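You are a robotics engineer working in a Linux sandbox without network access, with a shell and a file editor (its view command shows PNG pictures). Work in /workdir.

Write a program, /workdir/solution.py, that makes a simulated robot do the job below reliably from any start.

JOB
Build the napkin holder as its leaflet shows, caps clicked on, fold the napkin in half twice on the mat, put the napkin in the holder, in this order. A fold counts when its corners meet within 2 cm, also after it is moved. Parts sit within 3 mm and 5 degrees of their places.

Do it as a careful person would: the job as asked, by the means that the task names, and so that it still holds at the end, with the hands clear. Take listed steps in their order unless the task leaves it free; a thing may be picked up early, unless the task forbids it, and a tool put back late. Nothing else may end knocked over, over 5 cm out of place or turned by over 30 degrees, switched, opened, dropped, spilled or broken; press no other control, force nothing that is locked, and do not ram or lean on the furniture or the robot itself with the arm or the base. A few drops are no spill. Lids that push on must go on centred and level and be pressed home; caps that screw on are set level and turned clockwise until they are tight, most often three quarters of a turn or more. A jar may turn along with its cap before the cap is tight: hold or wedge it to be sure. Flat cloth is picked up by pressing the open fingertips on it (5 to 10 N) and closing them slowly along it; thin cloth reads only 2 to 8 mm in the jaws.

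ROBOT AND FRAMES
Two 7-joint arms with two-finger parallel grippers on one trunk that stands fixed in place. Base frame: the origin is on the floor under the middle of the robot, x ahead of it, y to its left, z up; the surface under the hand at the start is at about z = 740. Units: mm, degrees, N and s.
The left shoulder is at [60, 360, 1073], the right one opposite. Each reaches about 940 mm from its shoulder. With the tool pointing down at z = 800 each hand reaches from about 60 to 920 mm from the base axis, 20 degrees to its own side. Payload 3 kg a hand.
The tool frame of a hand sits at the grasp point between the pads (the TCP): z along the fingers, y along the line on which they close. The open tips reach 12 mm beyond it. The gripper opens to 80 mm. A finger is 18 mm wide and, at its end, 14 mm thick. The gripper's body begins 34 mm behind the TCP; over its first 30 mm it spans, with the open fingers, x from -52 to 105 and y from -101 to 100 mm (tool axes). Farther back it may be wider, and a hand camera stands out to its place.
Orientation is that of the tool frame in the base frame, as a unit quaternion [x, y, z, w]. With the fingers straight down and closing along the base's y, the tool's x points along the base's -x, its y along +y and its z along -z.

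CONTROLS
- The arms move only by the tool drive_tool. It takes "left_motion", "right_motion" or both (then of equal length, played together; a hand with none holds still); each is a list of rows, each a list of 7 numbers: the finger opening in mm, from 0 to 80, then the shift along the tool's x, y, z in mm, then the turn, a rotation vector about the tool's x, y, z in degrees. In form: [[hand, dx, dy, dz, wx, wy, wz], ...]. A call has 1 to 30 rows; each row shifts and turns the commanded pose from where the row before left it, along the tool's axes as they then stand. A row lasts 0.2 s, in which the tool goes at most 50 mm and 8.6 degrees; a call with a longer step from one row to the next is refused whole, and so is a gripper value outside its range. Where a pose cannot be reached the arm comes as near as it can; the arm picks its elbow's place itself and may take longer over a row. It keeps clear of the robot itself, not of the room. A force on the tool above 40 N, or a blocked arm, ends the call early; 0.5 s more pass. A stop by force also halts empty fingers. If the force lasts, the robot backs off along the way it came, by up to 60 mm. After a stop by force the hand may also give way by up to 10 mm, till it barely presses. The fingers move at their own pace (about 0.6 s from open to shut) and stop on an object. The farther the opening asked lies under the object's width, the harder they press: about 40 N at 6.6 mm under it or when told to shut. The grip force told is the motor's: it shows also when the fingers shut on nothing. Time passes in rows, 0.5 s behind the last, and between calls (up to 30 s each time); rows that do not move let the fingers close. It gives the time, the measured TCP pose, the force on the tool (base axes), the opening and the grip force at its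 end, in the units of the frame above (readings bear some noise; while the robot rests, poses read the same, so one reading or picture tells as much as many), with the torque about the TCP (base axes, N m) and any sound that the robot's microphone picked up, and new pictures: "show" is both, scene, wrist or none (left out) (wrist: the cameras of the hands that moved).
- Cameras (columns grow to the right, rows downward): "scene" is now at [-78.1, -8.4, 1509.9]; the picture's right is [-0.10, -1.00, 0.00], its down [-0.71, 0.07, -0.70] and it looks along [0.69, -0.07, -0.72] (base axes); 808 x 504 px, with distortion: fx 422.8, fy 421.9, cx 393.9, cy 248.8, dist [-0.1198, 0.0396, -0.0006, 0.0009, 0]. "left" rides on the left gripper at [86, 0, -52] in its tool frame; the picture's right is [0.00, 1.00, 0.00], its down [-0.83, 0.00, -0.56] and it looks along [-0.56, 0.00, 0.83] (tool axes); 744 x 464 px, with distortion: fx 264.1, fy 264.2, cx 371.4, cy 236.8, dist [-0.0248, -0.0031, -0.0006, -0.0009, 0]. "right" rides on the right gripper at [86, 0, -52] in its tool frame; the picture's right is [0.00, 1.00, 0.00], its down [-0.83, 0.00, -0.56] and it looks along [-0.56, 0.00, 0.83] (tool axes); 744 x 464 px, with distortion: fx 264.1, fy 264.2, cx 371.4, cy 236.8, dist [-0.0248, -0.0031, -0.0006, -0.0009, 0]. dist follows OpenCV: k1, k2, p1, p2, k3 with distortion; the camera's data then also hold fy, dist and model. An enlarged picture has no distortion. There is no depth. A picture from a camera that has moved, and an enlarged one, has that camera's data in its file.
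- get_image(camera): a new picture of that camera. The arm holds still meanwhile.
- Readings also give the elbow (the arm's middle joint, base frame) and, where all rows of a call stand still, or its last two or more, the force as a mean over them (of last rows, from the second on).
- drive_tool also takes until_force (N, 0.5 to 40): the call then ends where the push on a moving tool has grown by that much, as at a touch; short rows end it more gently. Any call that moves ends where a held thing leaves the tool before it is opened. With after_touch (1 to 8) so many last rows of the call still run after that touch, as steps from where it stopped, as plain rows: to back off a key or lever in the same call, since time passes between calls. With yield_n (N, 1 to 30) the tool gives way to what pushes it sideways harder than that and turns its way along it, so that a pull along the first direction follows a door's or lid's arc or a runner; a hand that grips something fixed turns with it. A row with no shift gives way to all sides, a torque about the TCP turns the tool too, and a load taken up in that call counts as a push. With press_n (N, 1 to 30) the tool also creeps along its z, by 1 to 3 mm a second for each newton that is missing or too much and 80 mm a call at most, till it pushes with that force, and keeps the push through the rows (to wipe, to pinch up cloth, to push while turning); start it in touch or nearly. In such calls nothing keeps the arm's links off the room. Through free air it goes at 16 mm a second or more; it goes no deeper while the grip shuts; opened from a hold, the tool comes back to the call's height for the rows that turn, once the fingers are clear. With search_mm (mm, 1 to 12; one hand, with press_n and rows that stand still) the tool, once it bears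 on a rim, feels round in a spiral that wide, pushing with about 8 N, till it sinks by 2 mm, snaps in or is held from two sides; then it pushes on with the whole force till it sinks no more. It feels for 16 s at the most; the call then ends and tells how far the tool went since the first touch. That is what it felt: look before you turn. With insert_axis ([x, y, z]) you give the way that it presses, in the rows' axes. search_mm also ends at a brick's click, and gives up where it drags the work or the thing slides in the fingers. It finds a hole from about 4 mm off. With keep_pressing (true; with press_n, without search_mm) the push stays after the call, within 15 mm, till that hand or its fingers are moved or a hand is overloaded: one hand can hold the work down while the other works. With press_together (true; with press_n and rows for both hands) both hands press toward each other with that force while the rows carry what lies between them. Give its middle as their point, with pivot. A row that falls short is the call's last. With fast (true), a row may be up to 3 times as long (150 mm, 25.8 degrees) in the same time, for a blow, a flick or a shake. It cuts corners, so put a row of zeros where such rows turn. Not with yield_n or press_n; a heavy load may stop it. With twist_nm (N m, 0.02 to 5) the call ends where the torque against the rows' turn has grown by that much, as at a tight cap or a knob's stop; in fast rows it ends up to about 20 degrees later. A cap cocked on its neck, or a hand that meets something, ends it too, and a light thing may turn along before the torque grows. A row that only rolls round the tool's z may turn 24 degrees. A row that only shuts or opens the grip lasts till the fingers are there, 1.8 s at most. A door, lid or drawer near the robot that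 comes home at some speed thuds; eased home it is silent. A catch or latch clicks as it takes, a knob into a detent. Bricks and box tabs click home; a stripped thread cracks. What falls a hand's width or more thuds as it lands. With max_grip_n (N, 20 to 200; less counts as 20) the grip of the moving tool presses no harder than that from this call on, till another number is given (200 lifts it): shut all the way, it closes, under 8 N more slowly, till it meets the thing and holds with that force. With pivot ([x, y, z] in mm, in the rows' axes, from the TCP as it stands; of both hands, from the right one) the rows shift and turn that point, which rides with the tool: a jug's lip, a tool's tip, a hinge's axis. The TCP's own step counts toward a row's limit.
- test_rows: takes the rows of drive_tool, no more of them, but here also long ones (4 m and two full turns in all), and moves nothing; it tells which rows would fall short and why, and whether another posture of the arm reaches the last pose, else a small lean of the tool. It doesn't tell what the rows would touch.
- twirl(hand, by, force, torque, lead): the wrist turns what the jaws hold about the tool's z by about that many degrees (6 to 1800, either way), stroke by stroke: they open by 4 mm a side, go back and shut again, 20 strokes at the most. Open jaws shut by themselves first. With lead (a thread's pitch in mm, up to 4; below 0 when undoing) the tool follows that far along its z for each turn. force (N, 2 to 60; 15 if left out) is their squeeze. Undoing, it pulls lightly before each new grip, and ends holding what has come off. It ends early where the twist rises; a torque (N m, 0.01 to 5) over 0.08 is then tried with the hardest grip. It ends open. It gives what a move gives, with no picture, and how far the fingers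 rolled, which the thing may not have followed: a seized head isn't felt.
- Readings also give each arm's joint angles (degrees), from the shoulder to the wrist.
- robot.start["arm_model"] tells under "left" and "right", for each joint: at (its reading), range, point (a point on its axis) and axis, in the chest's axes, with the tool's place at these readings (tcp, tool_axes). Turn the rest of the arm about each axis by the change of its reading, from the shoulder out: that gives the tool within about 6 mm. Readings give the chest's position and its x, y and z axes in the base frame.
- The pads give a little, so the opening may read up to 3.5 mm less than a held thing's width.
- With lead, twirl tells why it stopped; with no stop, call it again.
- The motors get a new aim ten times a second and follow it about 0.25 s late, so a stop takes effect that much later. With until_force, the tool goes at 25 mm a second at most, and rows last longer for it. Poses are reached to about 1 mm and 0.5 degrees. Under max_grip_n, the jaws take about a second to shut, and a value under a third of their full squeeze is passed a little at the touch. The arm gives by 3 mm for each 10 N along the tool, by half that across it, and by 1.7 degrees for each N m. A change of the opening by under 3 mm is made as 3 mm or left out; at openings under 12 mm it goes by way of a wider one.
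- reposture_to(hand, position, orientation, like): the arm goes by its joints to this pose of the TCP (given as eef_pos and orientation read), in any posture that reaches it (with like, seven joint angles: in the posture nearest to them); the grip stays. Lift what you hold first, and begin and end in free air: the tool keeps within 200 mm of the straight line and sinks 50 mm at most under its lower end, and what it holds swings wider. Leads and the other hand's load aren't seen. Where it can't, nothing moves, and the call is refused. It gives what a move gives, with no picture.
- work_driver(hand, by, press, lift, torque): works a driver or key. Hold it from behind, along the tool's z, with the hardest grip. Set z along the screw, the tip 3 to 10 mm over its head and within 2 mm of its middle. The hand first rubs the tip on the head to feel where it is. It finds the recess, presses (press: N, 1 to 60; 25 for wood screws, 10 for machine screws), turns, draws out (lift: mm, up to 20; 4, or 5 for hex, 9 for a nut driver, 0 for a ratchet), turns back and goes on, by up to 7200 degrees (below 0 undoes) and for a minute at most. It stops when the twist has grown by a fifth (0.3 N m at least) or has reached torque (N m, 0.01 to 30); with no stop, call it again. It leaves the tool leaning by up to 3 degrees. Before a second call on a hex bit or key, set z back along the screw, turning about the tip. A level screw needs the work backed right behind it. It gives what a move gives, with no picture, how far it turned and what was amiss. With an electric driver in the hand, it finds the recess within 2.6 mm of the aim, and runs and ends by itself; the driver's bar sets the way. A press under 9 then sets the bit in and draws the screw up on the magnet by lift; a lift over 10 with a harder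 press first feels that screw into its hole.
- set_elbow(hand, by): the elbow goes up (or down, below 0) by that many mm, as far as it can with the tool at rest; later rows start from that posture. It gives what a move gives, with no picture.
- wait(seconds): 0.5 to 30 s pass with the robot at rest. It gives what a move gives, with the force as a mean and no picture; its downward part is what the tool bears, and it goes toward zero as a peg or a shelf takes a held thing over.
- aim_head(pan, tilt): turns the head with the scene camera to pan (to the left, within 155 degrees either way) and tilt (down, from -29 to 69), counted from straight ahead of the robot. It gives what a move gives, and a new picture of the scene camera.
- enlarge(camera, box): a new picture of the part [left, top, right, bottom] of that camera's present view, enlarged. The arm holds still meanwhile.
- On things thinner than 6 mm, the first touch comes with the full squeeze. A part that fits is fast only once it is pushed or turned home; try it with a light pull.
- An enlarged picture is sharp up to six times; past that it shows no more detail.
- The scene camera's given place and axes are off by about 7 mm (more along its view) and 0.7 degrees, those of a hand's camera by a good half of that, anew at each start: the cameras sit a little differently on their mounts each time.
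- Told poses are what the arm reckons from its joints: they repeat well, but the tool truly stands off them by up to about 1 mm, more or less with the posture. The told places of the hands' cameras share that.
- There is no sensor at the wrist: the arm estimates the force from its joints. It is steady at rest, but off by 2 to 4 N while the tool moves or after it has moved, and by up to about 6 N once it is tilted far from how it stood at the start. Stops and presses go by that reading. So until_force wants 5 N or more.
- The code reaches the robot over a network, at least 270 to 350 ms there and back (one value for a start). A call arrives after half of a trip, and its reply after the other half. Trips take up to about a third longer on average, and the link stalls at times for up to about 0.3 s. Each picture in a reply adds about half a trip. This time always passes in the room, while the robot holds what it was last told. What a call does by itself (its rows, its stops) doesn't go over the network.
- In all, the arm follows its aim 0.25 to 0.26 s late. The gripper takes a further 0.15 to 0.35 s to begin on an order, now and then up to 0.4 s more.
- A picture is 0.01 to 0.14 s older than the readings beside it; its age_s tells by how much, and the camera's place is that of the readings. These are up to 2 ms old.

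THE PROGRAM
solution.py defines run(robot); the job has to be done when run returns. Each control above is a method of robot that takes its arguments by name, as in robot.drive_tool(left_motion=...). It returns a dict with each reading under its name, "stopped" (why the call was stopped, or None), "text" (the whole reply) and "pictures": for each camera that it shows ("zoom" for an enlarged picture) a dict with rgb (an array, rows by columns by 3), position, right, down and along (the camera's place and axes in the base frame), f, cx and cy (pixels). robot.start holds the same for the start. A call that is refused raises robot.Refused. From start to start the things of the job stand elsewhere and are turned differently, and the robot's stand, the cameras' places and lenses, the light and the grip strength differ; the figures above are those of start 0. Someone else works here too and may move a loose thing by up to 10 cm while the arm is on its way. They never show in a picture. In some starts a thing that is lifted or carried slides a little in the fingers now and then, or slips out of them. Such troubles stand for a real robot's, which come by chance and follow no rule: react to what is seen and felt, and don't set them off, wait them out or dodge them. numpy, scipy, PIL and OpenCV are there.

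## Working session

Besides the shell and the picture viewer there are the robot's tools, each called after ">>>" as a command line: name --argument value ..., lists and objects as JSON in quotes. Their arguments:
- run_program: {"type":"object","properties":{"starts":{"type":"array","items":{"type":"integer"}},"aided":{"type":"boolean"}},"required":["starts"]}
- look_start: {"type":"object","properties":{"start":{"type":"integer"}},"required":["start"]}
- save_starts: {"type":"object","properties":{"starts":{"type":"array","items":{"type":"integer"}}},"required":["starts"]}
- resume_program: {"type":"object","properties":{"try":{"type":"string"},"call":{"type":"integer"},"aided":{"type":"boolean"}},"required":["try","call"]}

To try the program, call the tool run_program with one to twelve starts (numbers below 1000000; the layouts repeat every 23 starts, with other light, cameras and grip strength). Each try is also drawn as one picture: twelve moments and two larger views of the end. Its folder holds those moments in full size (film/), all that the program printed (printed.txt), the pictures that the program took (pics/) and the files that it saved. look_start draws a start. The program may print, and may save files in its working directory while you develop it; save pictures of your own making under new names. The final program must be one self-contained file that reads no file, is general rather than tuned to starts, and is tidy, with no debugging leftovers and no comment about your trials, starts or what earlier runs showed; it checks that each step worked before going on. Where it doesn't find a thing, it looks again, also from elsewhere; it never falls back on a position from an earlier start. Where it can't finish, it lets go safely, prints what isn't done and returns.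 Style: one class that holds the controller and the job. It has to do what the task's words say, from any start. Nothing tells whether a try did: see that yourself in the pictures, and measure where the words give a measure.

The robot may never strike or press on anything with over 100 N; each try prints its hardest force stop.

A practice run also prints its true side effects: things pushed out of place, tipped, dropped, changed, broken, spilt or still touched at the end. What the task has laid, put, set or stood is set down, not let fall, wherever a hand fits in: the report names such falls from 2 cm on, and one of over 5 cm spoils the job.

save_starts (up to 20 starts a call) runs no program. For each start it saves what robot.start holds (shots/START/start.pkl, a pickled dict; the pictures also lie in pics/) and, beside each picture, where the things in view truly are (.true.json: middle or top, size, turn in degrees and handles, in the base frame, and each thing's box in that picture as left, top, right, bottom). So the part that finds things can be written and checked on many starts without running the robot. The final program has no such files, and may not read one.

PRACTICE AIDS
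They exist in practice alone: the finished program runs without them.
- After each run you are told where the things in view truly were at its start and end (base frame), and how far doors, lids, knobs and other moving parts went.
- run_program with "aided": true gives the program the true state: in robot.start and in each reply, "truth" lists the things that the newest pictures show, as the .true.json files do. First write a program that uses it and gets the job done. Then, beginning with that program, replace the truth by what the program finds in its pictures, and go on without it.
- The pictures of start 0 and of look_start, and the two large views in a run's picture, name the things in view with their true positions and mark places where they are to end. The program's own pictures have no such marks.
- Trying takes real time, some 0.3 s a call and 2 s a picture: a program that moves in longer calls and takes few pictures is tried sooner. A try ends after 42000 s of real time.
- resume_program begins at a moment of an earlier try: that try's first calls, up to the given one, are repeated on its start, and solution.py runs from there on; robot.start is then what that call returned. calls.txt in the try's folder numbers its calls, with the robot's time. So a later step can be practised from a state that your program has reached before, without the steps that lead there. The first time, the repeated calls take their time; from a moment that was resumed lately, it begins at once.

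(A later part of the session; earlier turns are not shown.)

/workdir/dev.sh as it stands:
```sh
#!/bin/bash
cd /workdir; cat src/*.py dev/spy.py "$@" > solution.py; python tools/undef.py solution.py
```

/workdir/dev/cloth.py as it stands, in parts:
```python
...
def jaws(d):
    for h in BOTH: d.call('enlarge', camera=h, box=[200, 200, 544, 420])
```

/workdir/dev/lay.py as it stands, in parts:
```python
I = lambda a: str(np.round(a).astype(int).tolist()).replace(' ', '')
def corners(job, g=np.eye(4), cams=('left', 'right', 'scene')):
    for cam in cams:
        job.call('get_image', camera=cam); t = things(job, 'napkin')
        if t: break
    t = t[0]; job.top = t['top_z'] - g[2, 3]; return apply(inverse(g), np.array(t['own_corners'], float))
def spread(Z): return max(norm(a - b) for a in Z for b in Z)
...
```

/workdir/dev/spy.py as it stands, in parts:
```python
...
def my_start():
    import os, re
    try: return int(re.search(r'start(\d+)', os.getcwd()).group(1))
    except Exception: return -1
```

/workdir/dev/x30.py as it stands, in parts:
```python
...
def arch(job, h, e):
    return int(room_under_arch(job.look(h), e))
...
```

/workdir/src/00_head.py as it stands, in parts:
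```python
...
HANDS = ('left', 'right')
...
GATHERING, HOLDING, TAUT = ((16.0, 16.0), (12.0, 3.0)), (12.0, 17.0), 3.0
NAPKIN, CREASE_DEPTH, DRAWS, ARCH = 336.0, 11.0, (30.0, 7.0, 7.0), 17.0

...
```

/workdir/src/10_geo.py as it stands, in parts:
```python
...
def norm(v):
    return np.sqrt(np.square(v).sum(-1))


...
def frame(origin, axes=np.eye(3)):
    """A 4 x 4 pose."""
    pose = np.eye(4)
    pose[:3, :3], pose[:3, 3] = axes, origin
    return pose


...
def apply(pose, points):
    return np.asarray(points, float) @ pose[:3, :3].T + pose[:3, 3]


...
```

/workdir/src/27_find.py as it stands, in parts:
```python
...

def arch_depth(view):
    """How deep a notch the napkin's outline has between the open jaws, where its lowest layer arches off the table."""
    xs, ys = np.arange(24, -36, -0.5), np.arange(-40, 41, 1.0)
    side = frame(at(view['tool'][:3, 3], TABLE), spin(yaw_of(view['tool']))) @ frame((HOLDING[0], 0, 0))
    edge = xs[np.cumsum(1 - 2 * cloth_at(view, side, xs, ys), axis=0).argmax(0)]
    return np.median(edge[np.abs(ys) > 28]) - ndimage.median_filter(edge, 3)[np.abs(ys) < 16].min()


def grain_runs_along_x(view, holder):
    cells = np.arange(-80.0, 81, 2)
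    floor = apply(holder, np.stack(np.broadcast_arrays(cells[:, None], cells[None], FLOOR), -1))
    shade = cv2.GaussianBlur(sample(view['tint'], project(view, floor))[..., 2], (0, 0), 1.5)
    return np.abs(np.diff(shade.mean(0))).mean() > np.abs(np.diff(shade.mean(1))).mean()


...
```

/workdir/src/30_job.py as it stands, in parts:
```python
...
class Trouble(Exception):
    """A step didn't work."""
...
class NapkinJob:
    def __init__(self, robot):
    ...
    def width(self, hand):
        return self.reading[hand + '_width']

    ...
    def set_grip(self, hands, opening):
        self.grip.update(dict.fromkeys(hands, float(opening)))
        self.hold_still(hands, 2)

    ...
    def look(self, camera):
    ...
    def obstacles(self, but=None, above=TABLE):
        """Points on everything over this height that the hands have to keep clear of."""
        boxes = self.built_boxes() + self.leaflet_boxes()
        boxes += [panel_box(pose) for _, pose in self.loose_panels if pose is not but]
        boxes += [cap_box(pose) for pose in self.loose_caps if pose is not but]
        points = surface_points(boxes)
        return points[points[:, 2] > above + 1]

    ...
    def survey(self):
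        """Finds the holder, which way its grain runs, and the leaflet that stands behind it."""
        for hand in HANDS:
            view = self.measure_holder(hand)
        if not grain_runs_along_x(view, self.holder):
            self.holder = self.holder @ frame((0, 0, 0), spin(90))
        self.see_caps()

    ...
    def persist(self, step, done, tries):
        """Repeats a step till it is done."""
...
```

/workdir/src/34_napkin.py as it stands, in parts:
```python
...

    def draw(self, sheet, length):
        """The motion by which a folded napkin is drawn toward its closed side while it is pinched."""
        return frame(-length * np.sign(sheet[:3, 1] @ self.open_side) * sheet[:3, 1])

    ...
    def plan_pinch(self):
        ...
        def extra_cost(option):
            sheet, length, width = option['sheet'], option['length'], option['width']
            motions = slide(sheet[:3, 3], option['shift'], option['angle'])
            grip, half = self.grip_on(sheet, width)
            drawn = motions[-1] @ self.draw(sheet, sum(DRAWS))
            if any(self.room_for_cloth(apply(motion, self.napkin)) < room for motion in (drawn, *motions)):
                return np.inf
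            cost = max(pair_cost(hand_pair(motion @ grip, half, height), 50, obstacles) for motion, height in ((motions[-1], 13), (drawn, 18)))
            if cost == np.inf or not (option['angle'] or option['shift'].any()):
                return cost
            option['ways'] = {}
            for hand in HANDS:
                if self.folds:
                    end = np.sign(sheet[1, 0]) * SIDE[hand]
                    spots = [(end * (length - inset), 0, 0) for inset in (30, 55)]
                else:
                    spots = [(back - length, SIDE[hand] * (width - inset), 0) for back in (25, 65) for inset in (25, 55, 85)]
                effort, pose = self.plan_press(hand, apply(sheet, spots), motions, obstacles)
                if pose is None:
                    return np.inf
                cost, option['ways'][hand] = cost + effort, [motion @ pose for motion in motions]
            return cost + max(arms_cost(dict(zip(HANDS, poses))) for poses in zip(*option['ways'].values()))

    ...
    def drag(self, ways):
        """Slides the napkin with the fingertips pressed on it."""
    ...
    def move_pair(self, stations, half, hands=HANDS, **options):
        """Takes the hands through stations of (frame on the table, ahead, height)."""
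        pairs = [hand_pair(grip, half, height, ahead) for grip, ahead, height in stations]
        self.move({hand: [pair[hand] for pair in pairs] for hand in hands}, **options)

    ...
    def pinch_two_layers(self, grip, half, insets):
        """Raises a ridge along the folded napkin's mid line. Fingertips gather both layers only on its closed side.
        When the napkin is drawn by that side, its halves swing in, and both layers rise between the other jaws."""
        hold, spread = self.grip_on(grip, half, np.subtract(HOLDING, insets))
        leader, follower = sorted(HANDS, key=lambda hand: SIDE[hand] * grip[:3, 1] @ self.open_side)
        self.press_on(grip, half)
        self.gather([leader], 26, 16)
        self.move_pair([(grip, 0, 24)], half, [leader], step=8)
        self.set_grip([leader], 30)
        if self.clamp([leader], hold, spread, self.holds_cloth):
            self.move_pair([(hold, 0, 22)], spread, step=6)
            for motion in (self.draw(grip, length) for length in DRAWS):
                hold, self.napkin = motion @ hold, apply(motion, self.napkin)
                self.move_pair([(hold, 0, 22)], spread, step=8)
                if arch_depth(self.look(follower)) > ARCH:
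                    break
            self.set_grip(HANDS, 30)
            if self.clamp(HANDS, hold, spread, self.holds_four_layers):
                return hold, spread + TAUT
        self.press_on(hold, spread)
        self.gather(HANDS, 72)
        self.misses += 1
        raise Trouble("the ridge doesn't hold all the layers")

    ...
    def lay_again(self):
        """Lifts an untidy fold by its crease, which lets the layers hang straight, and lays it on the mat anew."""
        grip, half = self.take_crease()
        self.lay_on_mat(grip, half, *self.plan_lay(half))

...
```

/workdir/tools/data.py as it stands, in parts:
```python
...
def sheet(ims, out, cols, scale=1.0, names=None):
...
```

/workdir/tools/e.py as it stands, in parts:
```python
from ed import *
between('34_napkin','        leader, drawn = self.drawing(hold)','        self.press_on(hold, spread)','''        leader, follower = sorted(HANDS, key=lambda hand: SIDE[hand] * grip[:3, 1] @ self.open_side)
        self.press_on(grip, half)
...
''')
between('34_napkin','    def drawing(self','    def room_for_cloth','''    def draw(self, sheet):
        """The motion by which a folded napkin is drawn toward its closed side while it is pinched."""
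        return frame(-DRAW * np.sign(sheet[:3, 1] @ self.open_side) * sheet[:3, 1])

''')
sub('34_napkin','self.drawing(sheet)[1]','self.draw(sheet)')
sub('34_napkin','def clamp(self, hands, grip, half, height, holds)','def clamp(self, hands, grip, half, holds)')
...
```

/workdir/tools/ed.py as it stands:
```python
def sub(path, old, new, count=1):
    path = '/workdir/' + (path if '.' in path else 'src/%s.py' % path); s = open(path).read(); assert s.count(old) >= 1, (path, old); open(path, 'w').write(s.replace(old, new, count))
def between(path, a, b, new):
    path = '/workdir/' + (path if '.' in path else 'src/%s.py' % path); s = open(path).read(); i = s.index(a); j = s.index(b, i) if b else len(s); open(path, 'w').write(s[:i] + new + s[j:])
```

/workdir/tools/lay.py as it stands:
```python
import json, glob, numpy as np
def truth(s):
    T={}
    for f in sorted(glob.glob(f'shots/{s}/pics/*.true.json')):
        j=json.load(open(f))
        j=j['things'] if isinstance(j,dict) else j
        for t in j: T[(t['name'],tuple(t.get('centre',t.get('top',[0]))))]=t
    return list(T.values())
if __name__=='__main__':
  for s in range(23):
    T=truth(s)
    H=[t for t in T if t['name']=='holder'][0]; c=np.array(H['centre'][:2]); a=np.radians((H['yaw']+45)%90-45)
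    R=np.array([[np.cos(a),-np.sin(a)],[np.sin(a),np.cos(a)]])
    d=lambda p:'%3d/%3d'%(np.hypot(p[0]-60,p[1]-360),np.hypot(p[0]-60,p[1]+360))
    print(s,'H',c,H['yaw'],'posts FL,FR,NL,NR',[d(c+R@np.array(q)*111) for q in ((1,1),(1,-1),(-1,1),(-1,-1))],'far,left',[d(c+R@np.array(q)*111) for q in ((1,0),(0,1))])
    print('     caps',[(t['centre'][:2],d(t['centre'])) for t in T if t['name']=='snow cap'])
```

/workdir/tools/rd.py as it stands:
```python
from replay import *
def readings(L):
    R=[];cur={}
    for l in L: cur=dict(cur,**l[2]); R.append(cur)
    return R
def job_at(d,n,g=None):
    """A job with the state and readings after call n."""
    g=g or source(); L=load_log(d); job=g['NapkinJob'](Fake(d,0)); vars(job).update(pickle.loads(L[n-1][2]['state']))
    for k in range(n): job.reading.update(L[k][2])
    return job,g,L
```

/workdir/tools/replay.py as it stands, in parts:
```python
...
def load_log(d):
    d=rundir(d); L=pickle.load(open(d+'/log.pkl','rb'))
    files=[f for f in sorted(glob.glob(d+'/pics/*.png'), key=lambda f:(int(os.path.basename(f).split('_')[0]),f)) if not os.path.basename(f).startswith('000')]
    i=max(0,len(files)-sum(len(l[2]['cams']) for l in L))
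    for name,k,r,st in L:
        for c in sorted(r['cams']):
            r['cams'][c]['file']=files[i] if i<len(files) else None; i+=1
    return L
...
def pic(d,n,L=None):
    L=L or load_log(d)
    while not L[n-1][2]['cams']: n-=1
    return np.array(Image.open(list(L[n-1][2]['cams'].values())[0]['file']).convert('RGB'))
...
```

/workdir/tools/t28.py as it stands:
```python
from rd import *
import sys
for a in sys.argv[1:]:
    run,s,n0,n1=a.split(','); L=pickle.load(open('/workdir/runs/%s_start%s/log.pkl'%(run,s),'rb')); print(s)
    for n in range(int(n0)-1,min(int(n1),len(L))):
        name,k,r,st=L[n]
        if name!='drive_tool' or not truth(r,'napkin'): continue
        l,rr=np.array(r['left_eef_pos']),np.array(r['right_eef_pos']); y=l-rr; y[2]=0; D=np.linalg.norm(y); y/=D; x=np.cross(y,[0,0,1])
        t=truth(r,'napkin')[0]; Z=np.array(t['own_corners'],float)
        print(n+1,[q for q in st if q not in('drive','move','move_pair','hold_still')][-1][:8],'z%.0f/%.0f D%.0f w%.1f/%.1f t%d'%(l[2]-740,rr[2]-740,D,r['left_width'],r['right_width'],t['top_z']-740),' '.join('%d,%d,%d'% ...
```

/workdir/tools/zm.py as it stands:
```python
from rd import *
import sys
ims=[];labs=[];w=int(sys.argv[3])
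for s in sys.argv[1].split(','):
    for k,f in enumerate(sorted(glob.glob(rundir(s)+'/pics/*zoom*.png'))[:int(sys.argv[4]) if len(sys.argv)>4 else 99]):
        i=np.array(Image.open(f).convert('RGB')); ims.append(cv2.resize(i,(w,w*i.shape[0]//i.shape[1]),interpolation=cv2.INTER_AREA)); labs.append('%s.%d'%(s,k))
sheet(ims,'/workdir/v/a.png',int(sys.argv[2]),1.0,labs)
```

>>> resume_program --try "runs/245_start461" --call 97 --aided true

```text
start 461: the program ran to its end; ended at 286 s after 25 calls; force stops 0; side effects: none; picture: runs/246_start461/film.png
truly, at the start (base frame, mm): holder middle [623.0, 5.0, 768.0], turned -85.0 degrees; snowflake panel middle [591.0, -191.0, 764.0], turned -7.0 degrees; lettered panel middle [587.0, -227.0, 764.0], turned -7.0 degrees; snowflake panel middle [582.0, -263.0, 764.0], turned -7.0 degrees; lettered panel middle [578.0, -299.0, 764.0], turned -7.0 degrees; snow cap middle [791.0, -140.0, 750.0], turned -171.0 degrees; snow cap middle [801.0, 12.0, 750.0], turned -178.0 degrees; snow cap middle [788.0, -36.0, 750.0], turned -100.0 degrees; snow cap middle [792.0, -245.0, 750.0], turned 100.0 degrees; napkin middle [692.0, 365.0, 741.0], its own corners [[490.0, 489.0, 741.0], [567.0, 164.0, 741.0], [893.0, 248.0, 741.0], [818.0, 558.0, 741.0]], 98% lying open; mat top [710.0, 360.0, 740.0], turned 90.0 degrees; holder top [623.0, 5.0, 748.0], turned 95.0 degrees; panel rest middle [584.0, -245.0, 748.0], turned -97.0 degrees; long snowflake arm middle [585.0, -372.0, 746.0], turned -3.0 degrees; long snowflake arm middle [585.0, -438.0, 746.0], turned 1.0 degrees; long snowflake arm middle [735.0, -372.0, 746.0], turned 3.0 degrees
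truly, at the end (base frame, mm): holder middle [623.0, 5.0, 768.0], turned -85.0 degrees; snowflake panel middle [591.0, -191.0, 764.0], turned -7.0 degrees; lettered panel middle [587.0, -227.0, 764.0], turned -7.0 degrees; snowflake panel middle [582.0, -263.0, 764.0], turned -7.0 degrees; lettered panel middle [578.0, -299.0, 764.0], turned -7.0 degrees; snow cap middle [791.0, -140.0, 750.0], turned -171.0 degrees; snow cap middle [801.0, 12.0, 750.0], turned -178.0 degrees; snow cap middle [788.0, -36.0, 750.0], turned -100.0 degrees; napkin middle [607.0, 293.0, 742.0], its own corners [[702.0, 358.0, 743.0], [696.0, 357.0, 741.0], [698.0, 359.0, 742.0], [700.0, 355.0, 742.0]], 26% lying open; mat top [710.0, 360.0, 740.0], turned 90.0 degrees; holder top [623.0, 5.0, 748.0], turned 95.0 degrees
[157,-155,-154,151] [161,-155,-154,155] True 4.2/3.6 [146,-147,-146,143] e6[2,-4,-2,0]t16
calls 25 time 285
```

>>> resume_program --try "runs/245_start479" --call 93 --aided true

```text
start 479: the program ran to its end; ended at 259 s after 25 calls; force stops 0; side effects: none; picture: runs/247_start479/film.png
truly, at the start (base frame, mm): holder middle [596.0, -92.0, 768.0], turned -87.0 degrees; snowflake panel middle [583.0, -257.0, 764.0], turned 0.0 degrees; lettered panel middle [583.0, -293.0, 764.0], turned 0.0 degrees; snowflake panel middle [583.0, -329.0, 764.0], turned 0.0 degrees; lettered panel middle [583.0, -365.0, 764.0], turned 0.0 degrees; snow cap middle [809.0, 44.0, 750.0], turned -147.0 degrees; snow cap middle [781.0, -103.0, 750.0], turned -62.0 degrees; snow cap middle [737.0, -302.0, 750.0], turned 151.0 degrees; snow cap middle [791.0, -216.0, 750.0], turned 111.0 degrees; napkin middle [683.0, 305.0, 741.0], its own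 corners [[492.0, 444.0, 741.0], [542.0, 115.0, 741.0], [873.0, 171.0, 741.0], [825.0, 487.0, 741.0]], 98% lying open; mat top [710.0, 260.0, 740.0], turned 90.0 degrees; holder top [596.0, -92.0, 748.0], turned 93.0 degrees; panel rest middle [583.0, -311.0, 748.0], turned -90.0 degrees; long snowflake arm middle [585.0, -472.0, 746.0], turned -3.0 degrees; long snowflake arm middle [735.0, -472.0, 746.0], turned 3.0 degrees; napkin holder leaflet middle [944.0, -165.0, 873.0], turned -90.0 degrees
truly, at the end (base frame, mm): holder middle [596.0, -92.0, 768.0], turned -87.0 degrees; snowflake panel middle [583.0, -257.0, 764.0], turned 0.0 degrees; lettered panel middle [583.0, -293.0, 764.0], turned 0.0 degrees; snowflake panel middle [583.0, -329.0, 764.0], turned 0.0 degrees; lettered panel middle [583.0, -365.0, 764.0], turned 0.0 degrees; snow cap middle [809.0, 44.0, 750.0], turned -147.0 degrees; snow cap middle [781.0, -103.0, 750.0], turned -62.0 degrees; snow cap middle [737.0, -302.0, 750.0], turned 151.0 degrees; snow cap middle [791.0, -216.0, 750.0], turned 111.0 degrees; napkin middle [625.0, 214.0, 743.0], its own corners [[733.0, 258.0, 743.0], [724.0, 259.0, 741.0], [729.0, 254.0, 741.0], [729.0, 256.0, 742.0]], 26% lying open; mat top [710.0, 260.0, 740.0], turned 90.0 degrees; holder top [596.0, -92.0, 748.0], turned 93.0 degrees
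[154,-153,-153,150] [162,-158,-156,159] True 4.3/2.4 [147,-149,-149,144] e9[5,-4,2,2]t21
calls 25 time 258
```

>>> resume_program --try "runs/245_start465" --call 82 --aided true

```text
start 465: the program ran to its end; ended at 245 s after 25 calls; force stops 0; side effects: none; picture: runs/248_start465/film.png
truly, at the start (base frame, mm): holder middle [647.0, -97.0, 768.0], turned -84.0 degrees; snowflake panel middle [649.0, -290.0, 764.0], turned -9.0 degrees; lettered panel middle [643.0, -326.0, 764.0], turned -9.0 degrees; snowflake panel middle [638.0, -361.0, 764.0], turned -9.0 degrees; lettered panel middle [632.0, -397.0, 764.0], turned -9.0 degrees; snow cap middle [814.0, -24.0, 750.0], turned -109.0 degrees; snow cap middle [816.0, 42.0, 750.0], turned -106.0 degrees; snow cap middle [813.0, -125.0, 750.0], turned -93.0 degrees; snow cap middle [798.0, -356.0, 750.0], turned 149.0 degrees; napkin middle [652.0, 278.0, 741.0], its own corners [[496.0, 456.0, 741.0], [472.0, 123.0, 741.0], [808.0, 105.0, 741.0], [831.0, 424.0, 741.0]], 98% lying open; mat top [710.0, 260.0, 740.0], turned 90.0 degrees; holder top [647.0, -97.0, 748.0], turned 96.0 degrees; panel rest middle [640.0, -344.0, 748.0], turned -99.0 degrees; long snowflake arm middle [585.0, -472.0, 746.0], turned -3.0 degrees; long snowflake arm middle [585.0, -538.0, 746.0], turned 1.0 degrees; long snowflake arm middle [735.0, -472.0, 746.0], turned 3.0 degrees
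truly, at the end (base frame, mm): holder middle [647.0, -97.0, 768.0], turned -84.0 degrees; snowflake panel middle [649.0, -290.0, 764.0], turned -9.0 degrees; lettered panel middle [643.0, -326.0, 764.0], turned -9.0 degrees; snowflake panel middle [638.0, -361.0, 764.0], turned -9.0 degrees; lettered panel middle [632.0, -397.0, 764.0], turned -9.0 degrees; snow cap middle [814.0, -24.0, 750.0], turned -109.0 degrees; snow cap middle [816.0, 42.0, 750.0], turned -106.0 degrees; snow cap middle [813.0, -125.0, 750.0], turned -93.0 degrees; napkin middle [628.0, 234.0, 743.0], its own corners [[737.0, 277.0, 743.0], [727.0, 278.0, 741.0], [731.0, 276.0, 741.0], [733.0, 275.0, 742.0]], 26% lying open; mat top [710.0, 260.0, 740.0], turned 90.0 degrees; holder top [647.0, -97.0, 748.0], turned 96.0 degrees; star ornament pack middle [550.0, 760.0, 778.0], turned -90.0 degrees
[156,-156,-155,151] [160,-156,-155,155] True 4.3/2.4 [147,-147,-148,144] e10[4,-5,-1,1]t21
calls 25 time 245
```

```bash
cd /workdir/tools; python zm.py 461,479,465 3 330 3
```

```text
(no output)
```

View /workdir/v/a.png

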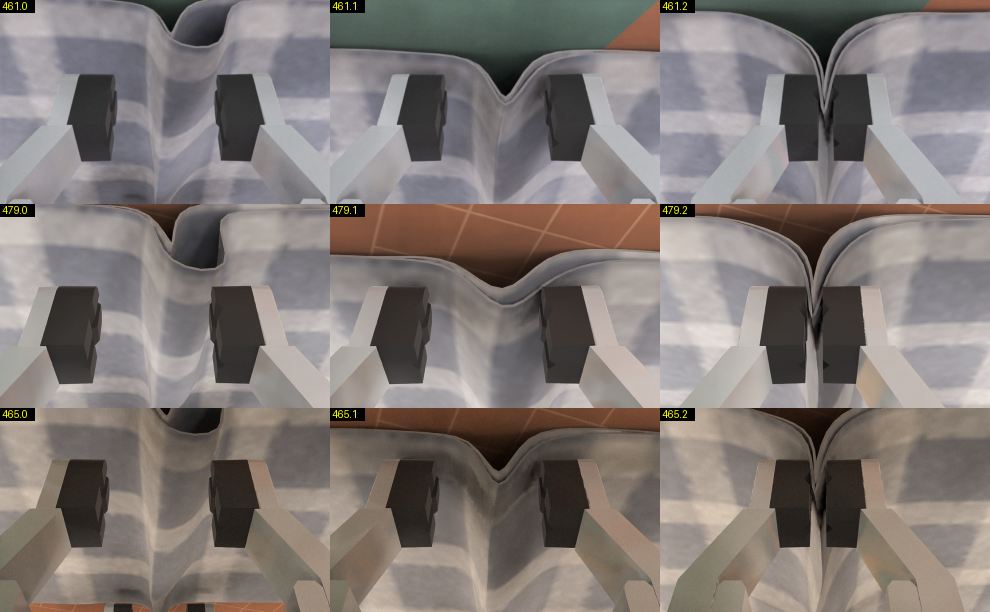

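```bash
cd /workdir/tools; python t28.py 245,464,104,140 | cut -c1-120; python t28.py 244,461,215,225;  python - <<'E'
from rd import *
ims=[];labs=[]
for d in ('245_start464','244_start461','245_start473'):
    d='/workdir/runs/'+d; L=load_log(d); c=0
    for n,(name,k,r,st) in enumerate(L):
        if name=='get_image' and 'take_crease' in st and 'fit_to_edges' in st and c<2:
            c+=1; ims.append(cv2.resize(pic(d,n+1,L)[170:400,222:522],None,fx=1.3,fy=1.3,interpolation=cv2.INTER_CUBIC)); labs.append('%s #%d %s'%(d[-3:],n+1,k['camera']))
sheet(ims[::2]+ims[1::2],'/workdir/v/a.png',3,1.0,labs[::2]+labs[1::2])
E
```

```text
464
104 set_grip z22/22 D137 w30.0/29.6 t20 150,17,2 -150,17,2 -148,16,1 149,12,1 
105 clamp z23/23 D137 w30.0/29.6 t21 150,17,2 -150,17,2 -148,16,1 149,12,1 
106 clamp z18/19 D139 w30.0/29.6 t20 151,15,2 -150,16,2 -149,15,1 148,11,1 
107 clamp z18/18 D139 w4.3/3.5 t23 130,32,1 -148,19,2 -147,17,1 139,21,1 
108 clamp z36/36 D137 w3.9/3.5 t40 126,32,1 -144,19,2 -144,17,1 136,21,1 
109 carry_cl z205/205 D143 w3.9/3.5 t210 0,22,53 -4,12,41 -4,8,37 -2,9,39 
110 carry_cl z206/206 D144 w3.9/3.5 t211 10,20,55 0,10,42 0,5,37 2,6,40 
111 lay_clot z178/178 D144 w3.9/3.5 t183 7,20,26 0,10,14 0,5,8 1,7,12 
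112 lay_clot z178/178 D143 w3.9/3.5 t183 5,20,26 -5,10,14 -3,5,9 -2,7,12 
113 lay_clot z26/23 D143 w3.9/3.5 t31 128,28,3 132,18,1 141,14,2 140,17,3 
114 lay_clot z23/22 D143 w5.9/3.5 t27 133,24,3 136,16,1 144,11,1 144,14,3 
115 lay_clot z16/19 D144 w5.1/3.5 t24 134,25,1 141,15,1 149,10,2 147,13,2 
116 set_grip z16/19 D143 w11.7/11.7 t22 134,26,1 140,15,1 148,11,2 147,13,2 
117 lay_clot z41/42 D147 w29.6/29.6 t22 138,20,2 142,10,1 150,6,2 148,8,2 
118 rise z129/131 D146 w29.6/29.6 t22 137,21,2 142,11,1 150,6,2 148,9,2 
120 travel z129/277 D992 w29.6/29.6 t22 138,-10,2 141,-21,1 147,-27,2 146,-24,2 
121 travel z129/280 D991 w29.6/29.6 t22 139,-11,2 141,-21,1 147,-28,2 146,-25,2 
122 travel z330/280 D894 w29.6/29.6 t22 195,76,2 197,65,1 203,58,2 202,61,2 
124 travel z160/156 D300 w41.7/41.7 t22 145,-62,2 150,-72,1 157,-77,2 155,-75,2 
126 hover_ov z110/109 D146 w41.7/41.7 t22 145,14,2 150,4,1 158,0,2 156,2,2 
129 fit_to_e z50/51 D146 w41.7/41.7 t22 145,14,2 149,4,1 157,0,2 155,1,2 
132 clamp z23/22 D140 w41.7/41.7 t22 148,17,2 152,7,1 160,2,2 158,5,2 
133 clamp z18/19 D140 w41.7/41.7 t23 149,17,2 153,7,1 161,2,2 159,5,2 
134 clamp z18/19 D140 w1.6/3.9 t22 145,16,1 151,4,1 158,0,2 156,2,2 
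135 set_grip z18/19 D140 w41.7/42.1 t22 145,16,2 151,4,1 158,0,2 156,2,2 
136 clamp z22/22 D139 w41.7/42.1 t22 144,17,2 150,6,1 157,1,2 155,3,2 
137 clamp z18/18 D141 w41.7/42.1 t22 144,16,2 150,4,1 157,0,2 155,2,2 
138 clamp z18/19 D140 w1.2/4.3 t22 144,17,2 150,5,1 157,0,2 155,2,2 
139 set_grip z18/18 D140 w41.7/42.1 t22 144,17,2 150,5,1 157,0,2 155,2,2 
140 rise z159/159 D141 w41.7/42.1 t22 144,16,2 149,4,1 156,0,2 155,1,2 
461
215 fit_to_e z50/50 D146 w42.3/42.0 t22 154,5,2 137,12,1 155,0,1 153,-1,2 
218 clamp z24/23 D143 w42.3/42.0 t22 156,4,2 139,11,1 157,0,1 155,-1,2 
219 clamp z17/18 D143 w42.3/42.0 t21 156,3,2 139,11,1 157,-1,1 155,-2,2 
220 clamp z18/18 D144 w2.5/2.5 t19 152,3,3 139,9,1 156,-3,1 155,-5,2 
221 set_grip z18/18 D144 w42.3/42.6 t17 153,4,3 139,9,1 157,-3,1 156,-4,2 
222 clamp z23/22 D142 w42.3/42.6 t17 152,7,3 139,12,1 157,0,1 155,-1,2 
223 clamp z17/18 D143 w42.3/42.6 t17 153,6,3 140,11,1 158,-2,1 156,-3,2 
224 clamp z18/18 D143 w2.2/2.5 t18 153,6,3 141,10,1 158,-2,1 156,-4,2 
225 set_grip z18/18 D143 w42.3/42.6 t17 153,6,3 141,10,1 158,-2,1 156,-4,2 
```

View /workdir/v/a.png

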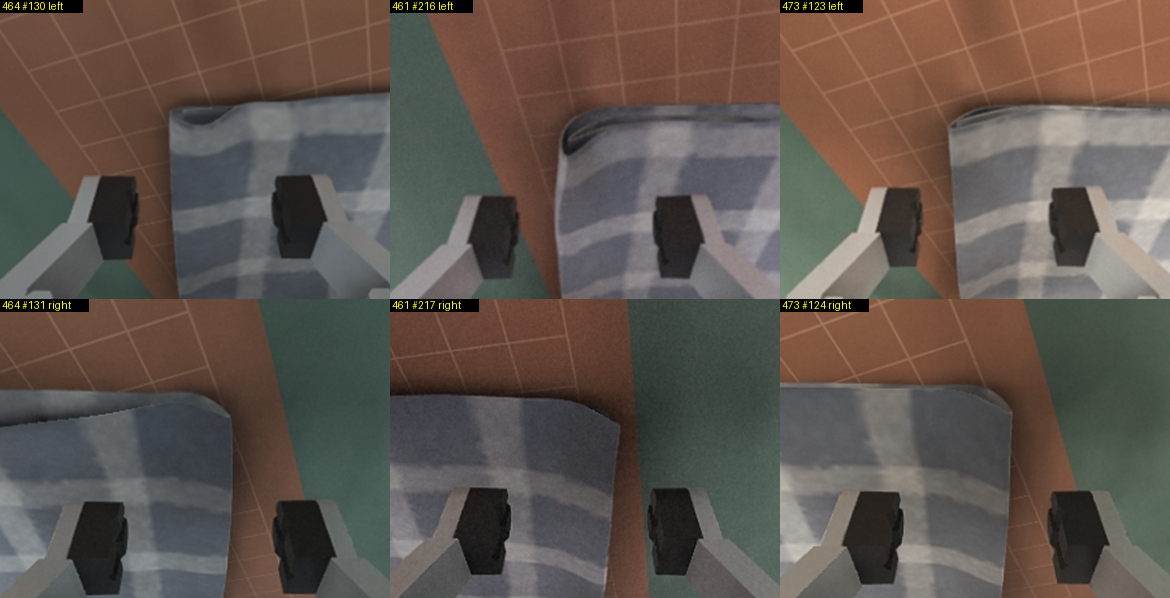

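```bash
cd /workdir/tools; python - <<'E'
from ed import *
s=open('/workdir/src/27_find.py').read(); i=s.index('def arch_depth'); j=s.index('def grain_runs_along_x'); open('/workdir/dev/arch.py','w').write(s[i:j])
between('27_find', "def arch_depth", "def grain_runs_along_x", '')
sub('00_head', "NAPKIN, CREASE_DEPTH, DRAWS, ARCH = 336.0, 11.0, (30.0, 7.0, 7.0), 17.0", "NAPKIN, CREASE_DEPTH, DRAW = 336.0, 11.0, 32.0")
sub('34_napkin', "def draw(self, sheet, length)", "def draw(self, sheet)")
sub('34_napkin', "frame(-length * np.sign", "frame(-DRAW * np.sign")
sub('34_napkin', "self.draw(sheet, sum(DRAWS))", "self.draw(sheet)")
between('34_napkin', "            self.move_pair([(hold, 0, 22)], spread, step=6)", "            self.set_grip(HANDS, 30)", """            self.move_pair([(hold, 0, 22)], spread, step=6)
            hold, self.napkin = self.draw(grip) @ hold, apply(self.draw(grip), self.napkin)
            self.move_pair([(hold, 0, 22)], spread, step=8)
            self.move_pair([(hold, 0, 42)], spread, [follower], step=8)
""")
sub('34_napkin', '''its halves swing in, and both layers rise between the other jaws."""''', '''its halves swing in, and both layers arch up on the open side too.
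        The other jaws come down on that arch from above, which lays the upper layer close to the lower."""''')
E
cat > ../dev/s7.py <<'E'
def main(job):
    global DRAW
    s = my_start(); out = []; job.survey(); obstacles = job.obstacles
    DRAW, OPEN = VARIANTS[s % len(VARIANTS)]; out.append('V%d,%d' % (DRAW, OPEN))
    def obs(*a, **k):
        keep = job.seated, job.capped; job.seated = job.capped = {0, 1, 2, 3}
        r = obstacles(*a, **k); job.seated, job.capped = keep; return r
    job.obstacles = obs; lay = job.lay_cloth; drag = job.drag; set_grip = job.set_grip; move_pair = job.move_pair
    W = lambda hs=HANDS: '/'.join('%.1f' % job.width(h) for h in hs)
    def ti(self, *a): Exception.__init__(self, *a); out.append('!%s#%d' % (a[0][4:20], len(_LOG)))
    Trouble.__init__ = ti
    def set_grip2(hands, o):
        if len(hands) == 2 and _sys._getframe(1).f_code.co_name == 'pinch_two_layers': o = OPEN
        set_grip(hands, o)
    def move_pair2(st, half, hands=HANDS, **k):
        move_pair(st, half, hands, **k)
        if len(hands) == 2 and st[-1][2] == 18 and _sys._getframe(2).f_code.co_name == 'pinch_two_layers':
            out.append('a%d' % arch_depth(job.look('left')))
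    def drag2(w): out.append('d'); drag(w)
    job.drag = drag2; job.set_grip = set_grip2; job.move_pair = move_pair2
    def lay2(half, release, way, path):
        w = W(); lay(half, release, way, path); Z = corners(job, release)
        D = sorted(norm(a - b) for a, b in itertools.combinations(Z, 2))
        out.append('(%s) e%d%st%d' % (w, spread(Z), I(Z[:, 0] * way - 150), job.top) if job.folds else 'f%d' % D[1])
    job.lay_cloth = lay2
    try:
        job.persist(job.fold, lambda: job.folds == 2, 5)
        done = []
        def again(): job.lay_again(); done.append(1)
        job.persist(again, lambda: done, 2)
    except Trouble: pass
    finally: open('summary.txt', 'w').write(' '.join(out))
VARIANTS = [(32, 30), (32, 34), (36, 32)]
E
cd ..; ./dev.sh dev/s7.py dev/lay.py dev/arch.py
```

```text
(no output)
```

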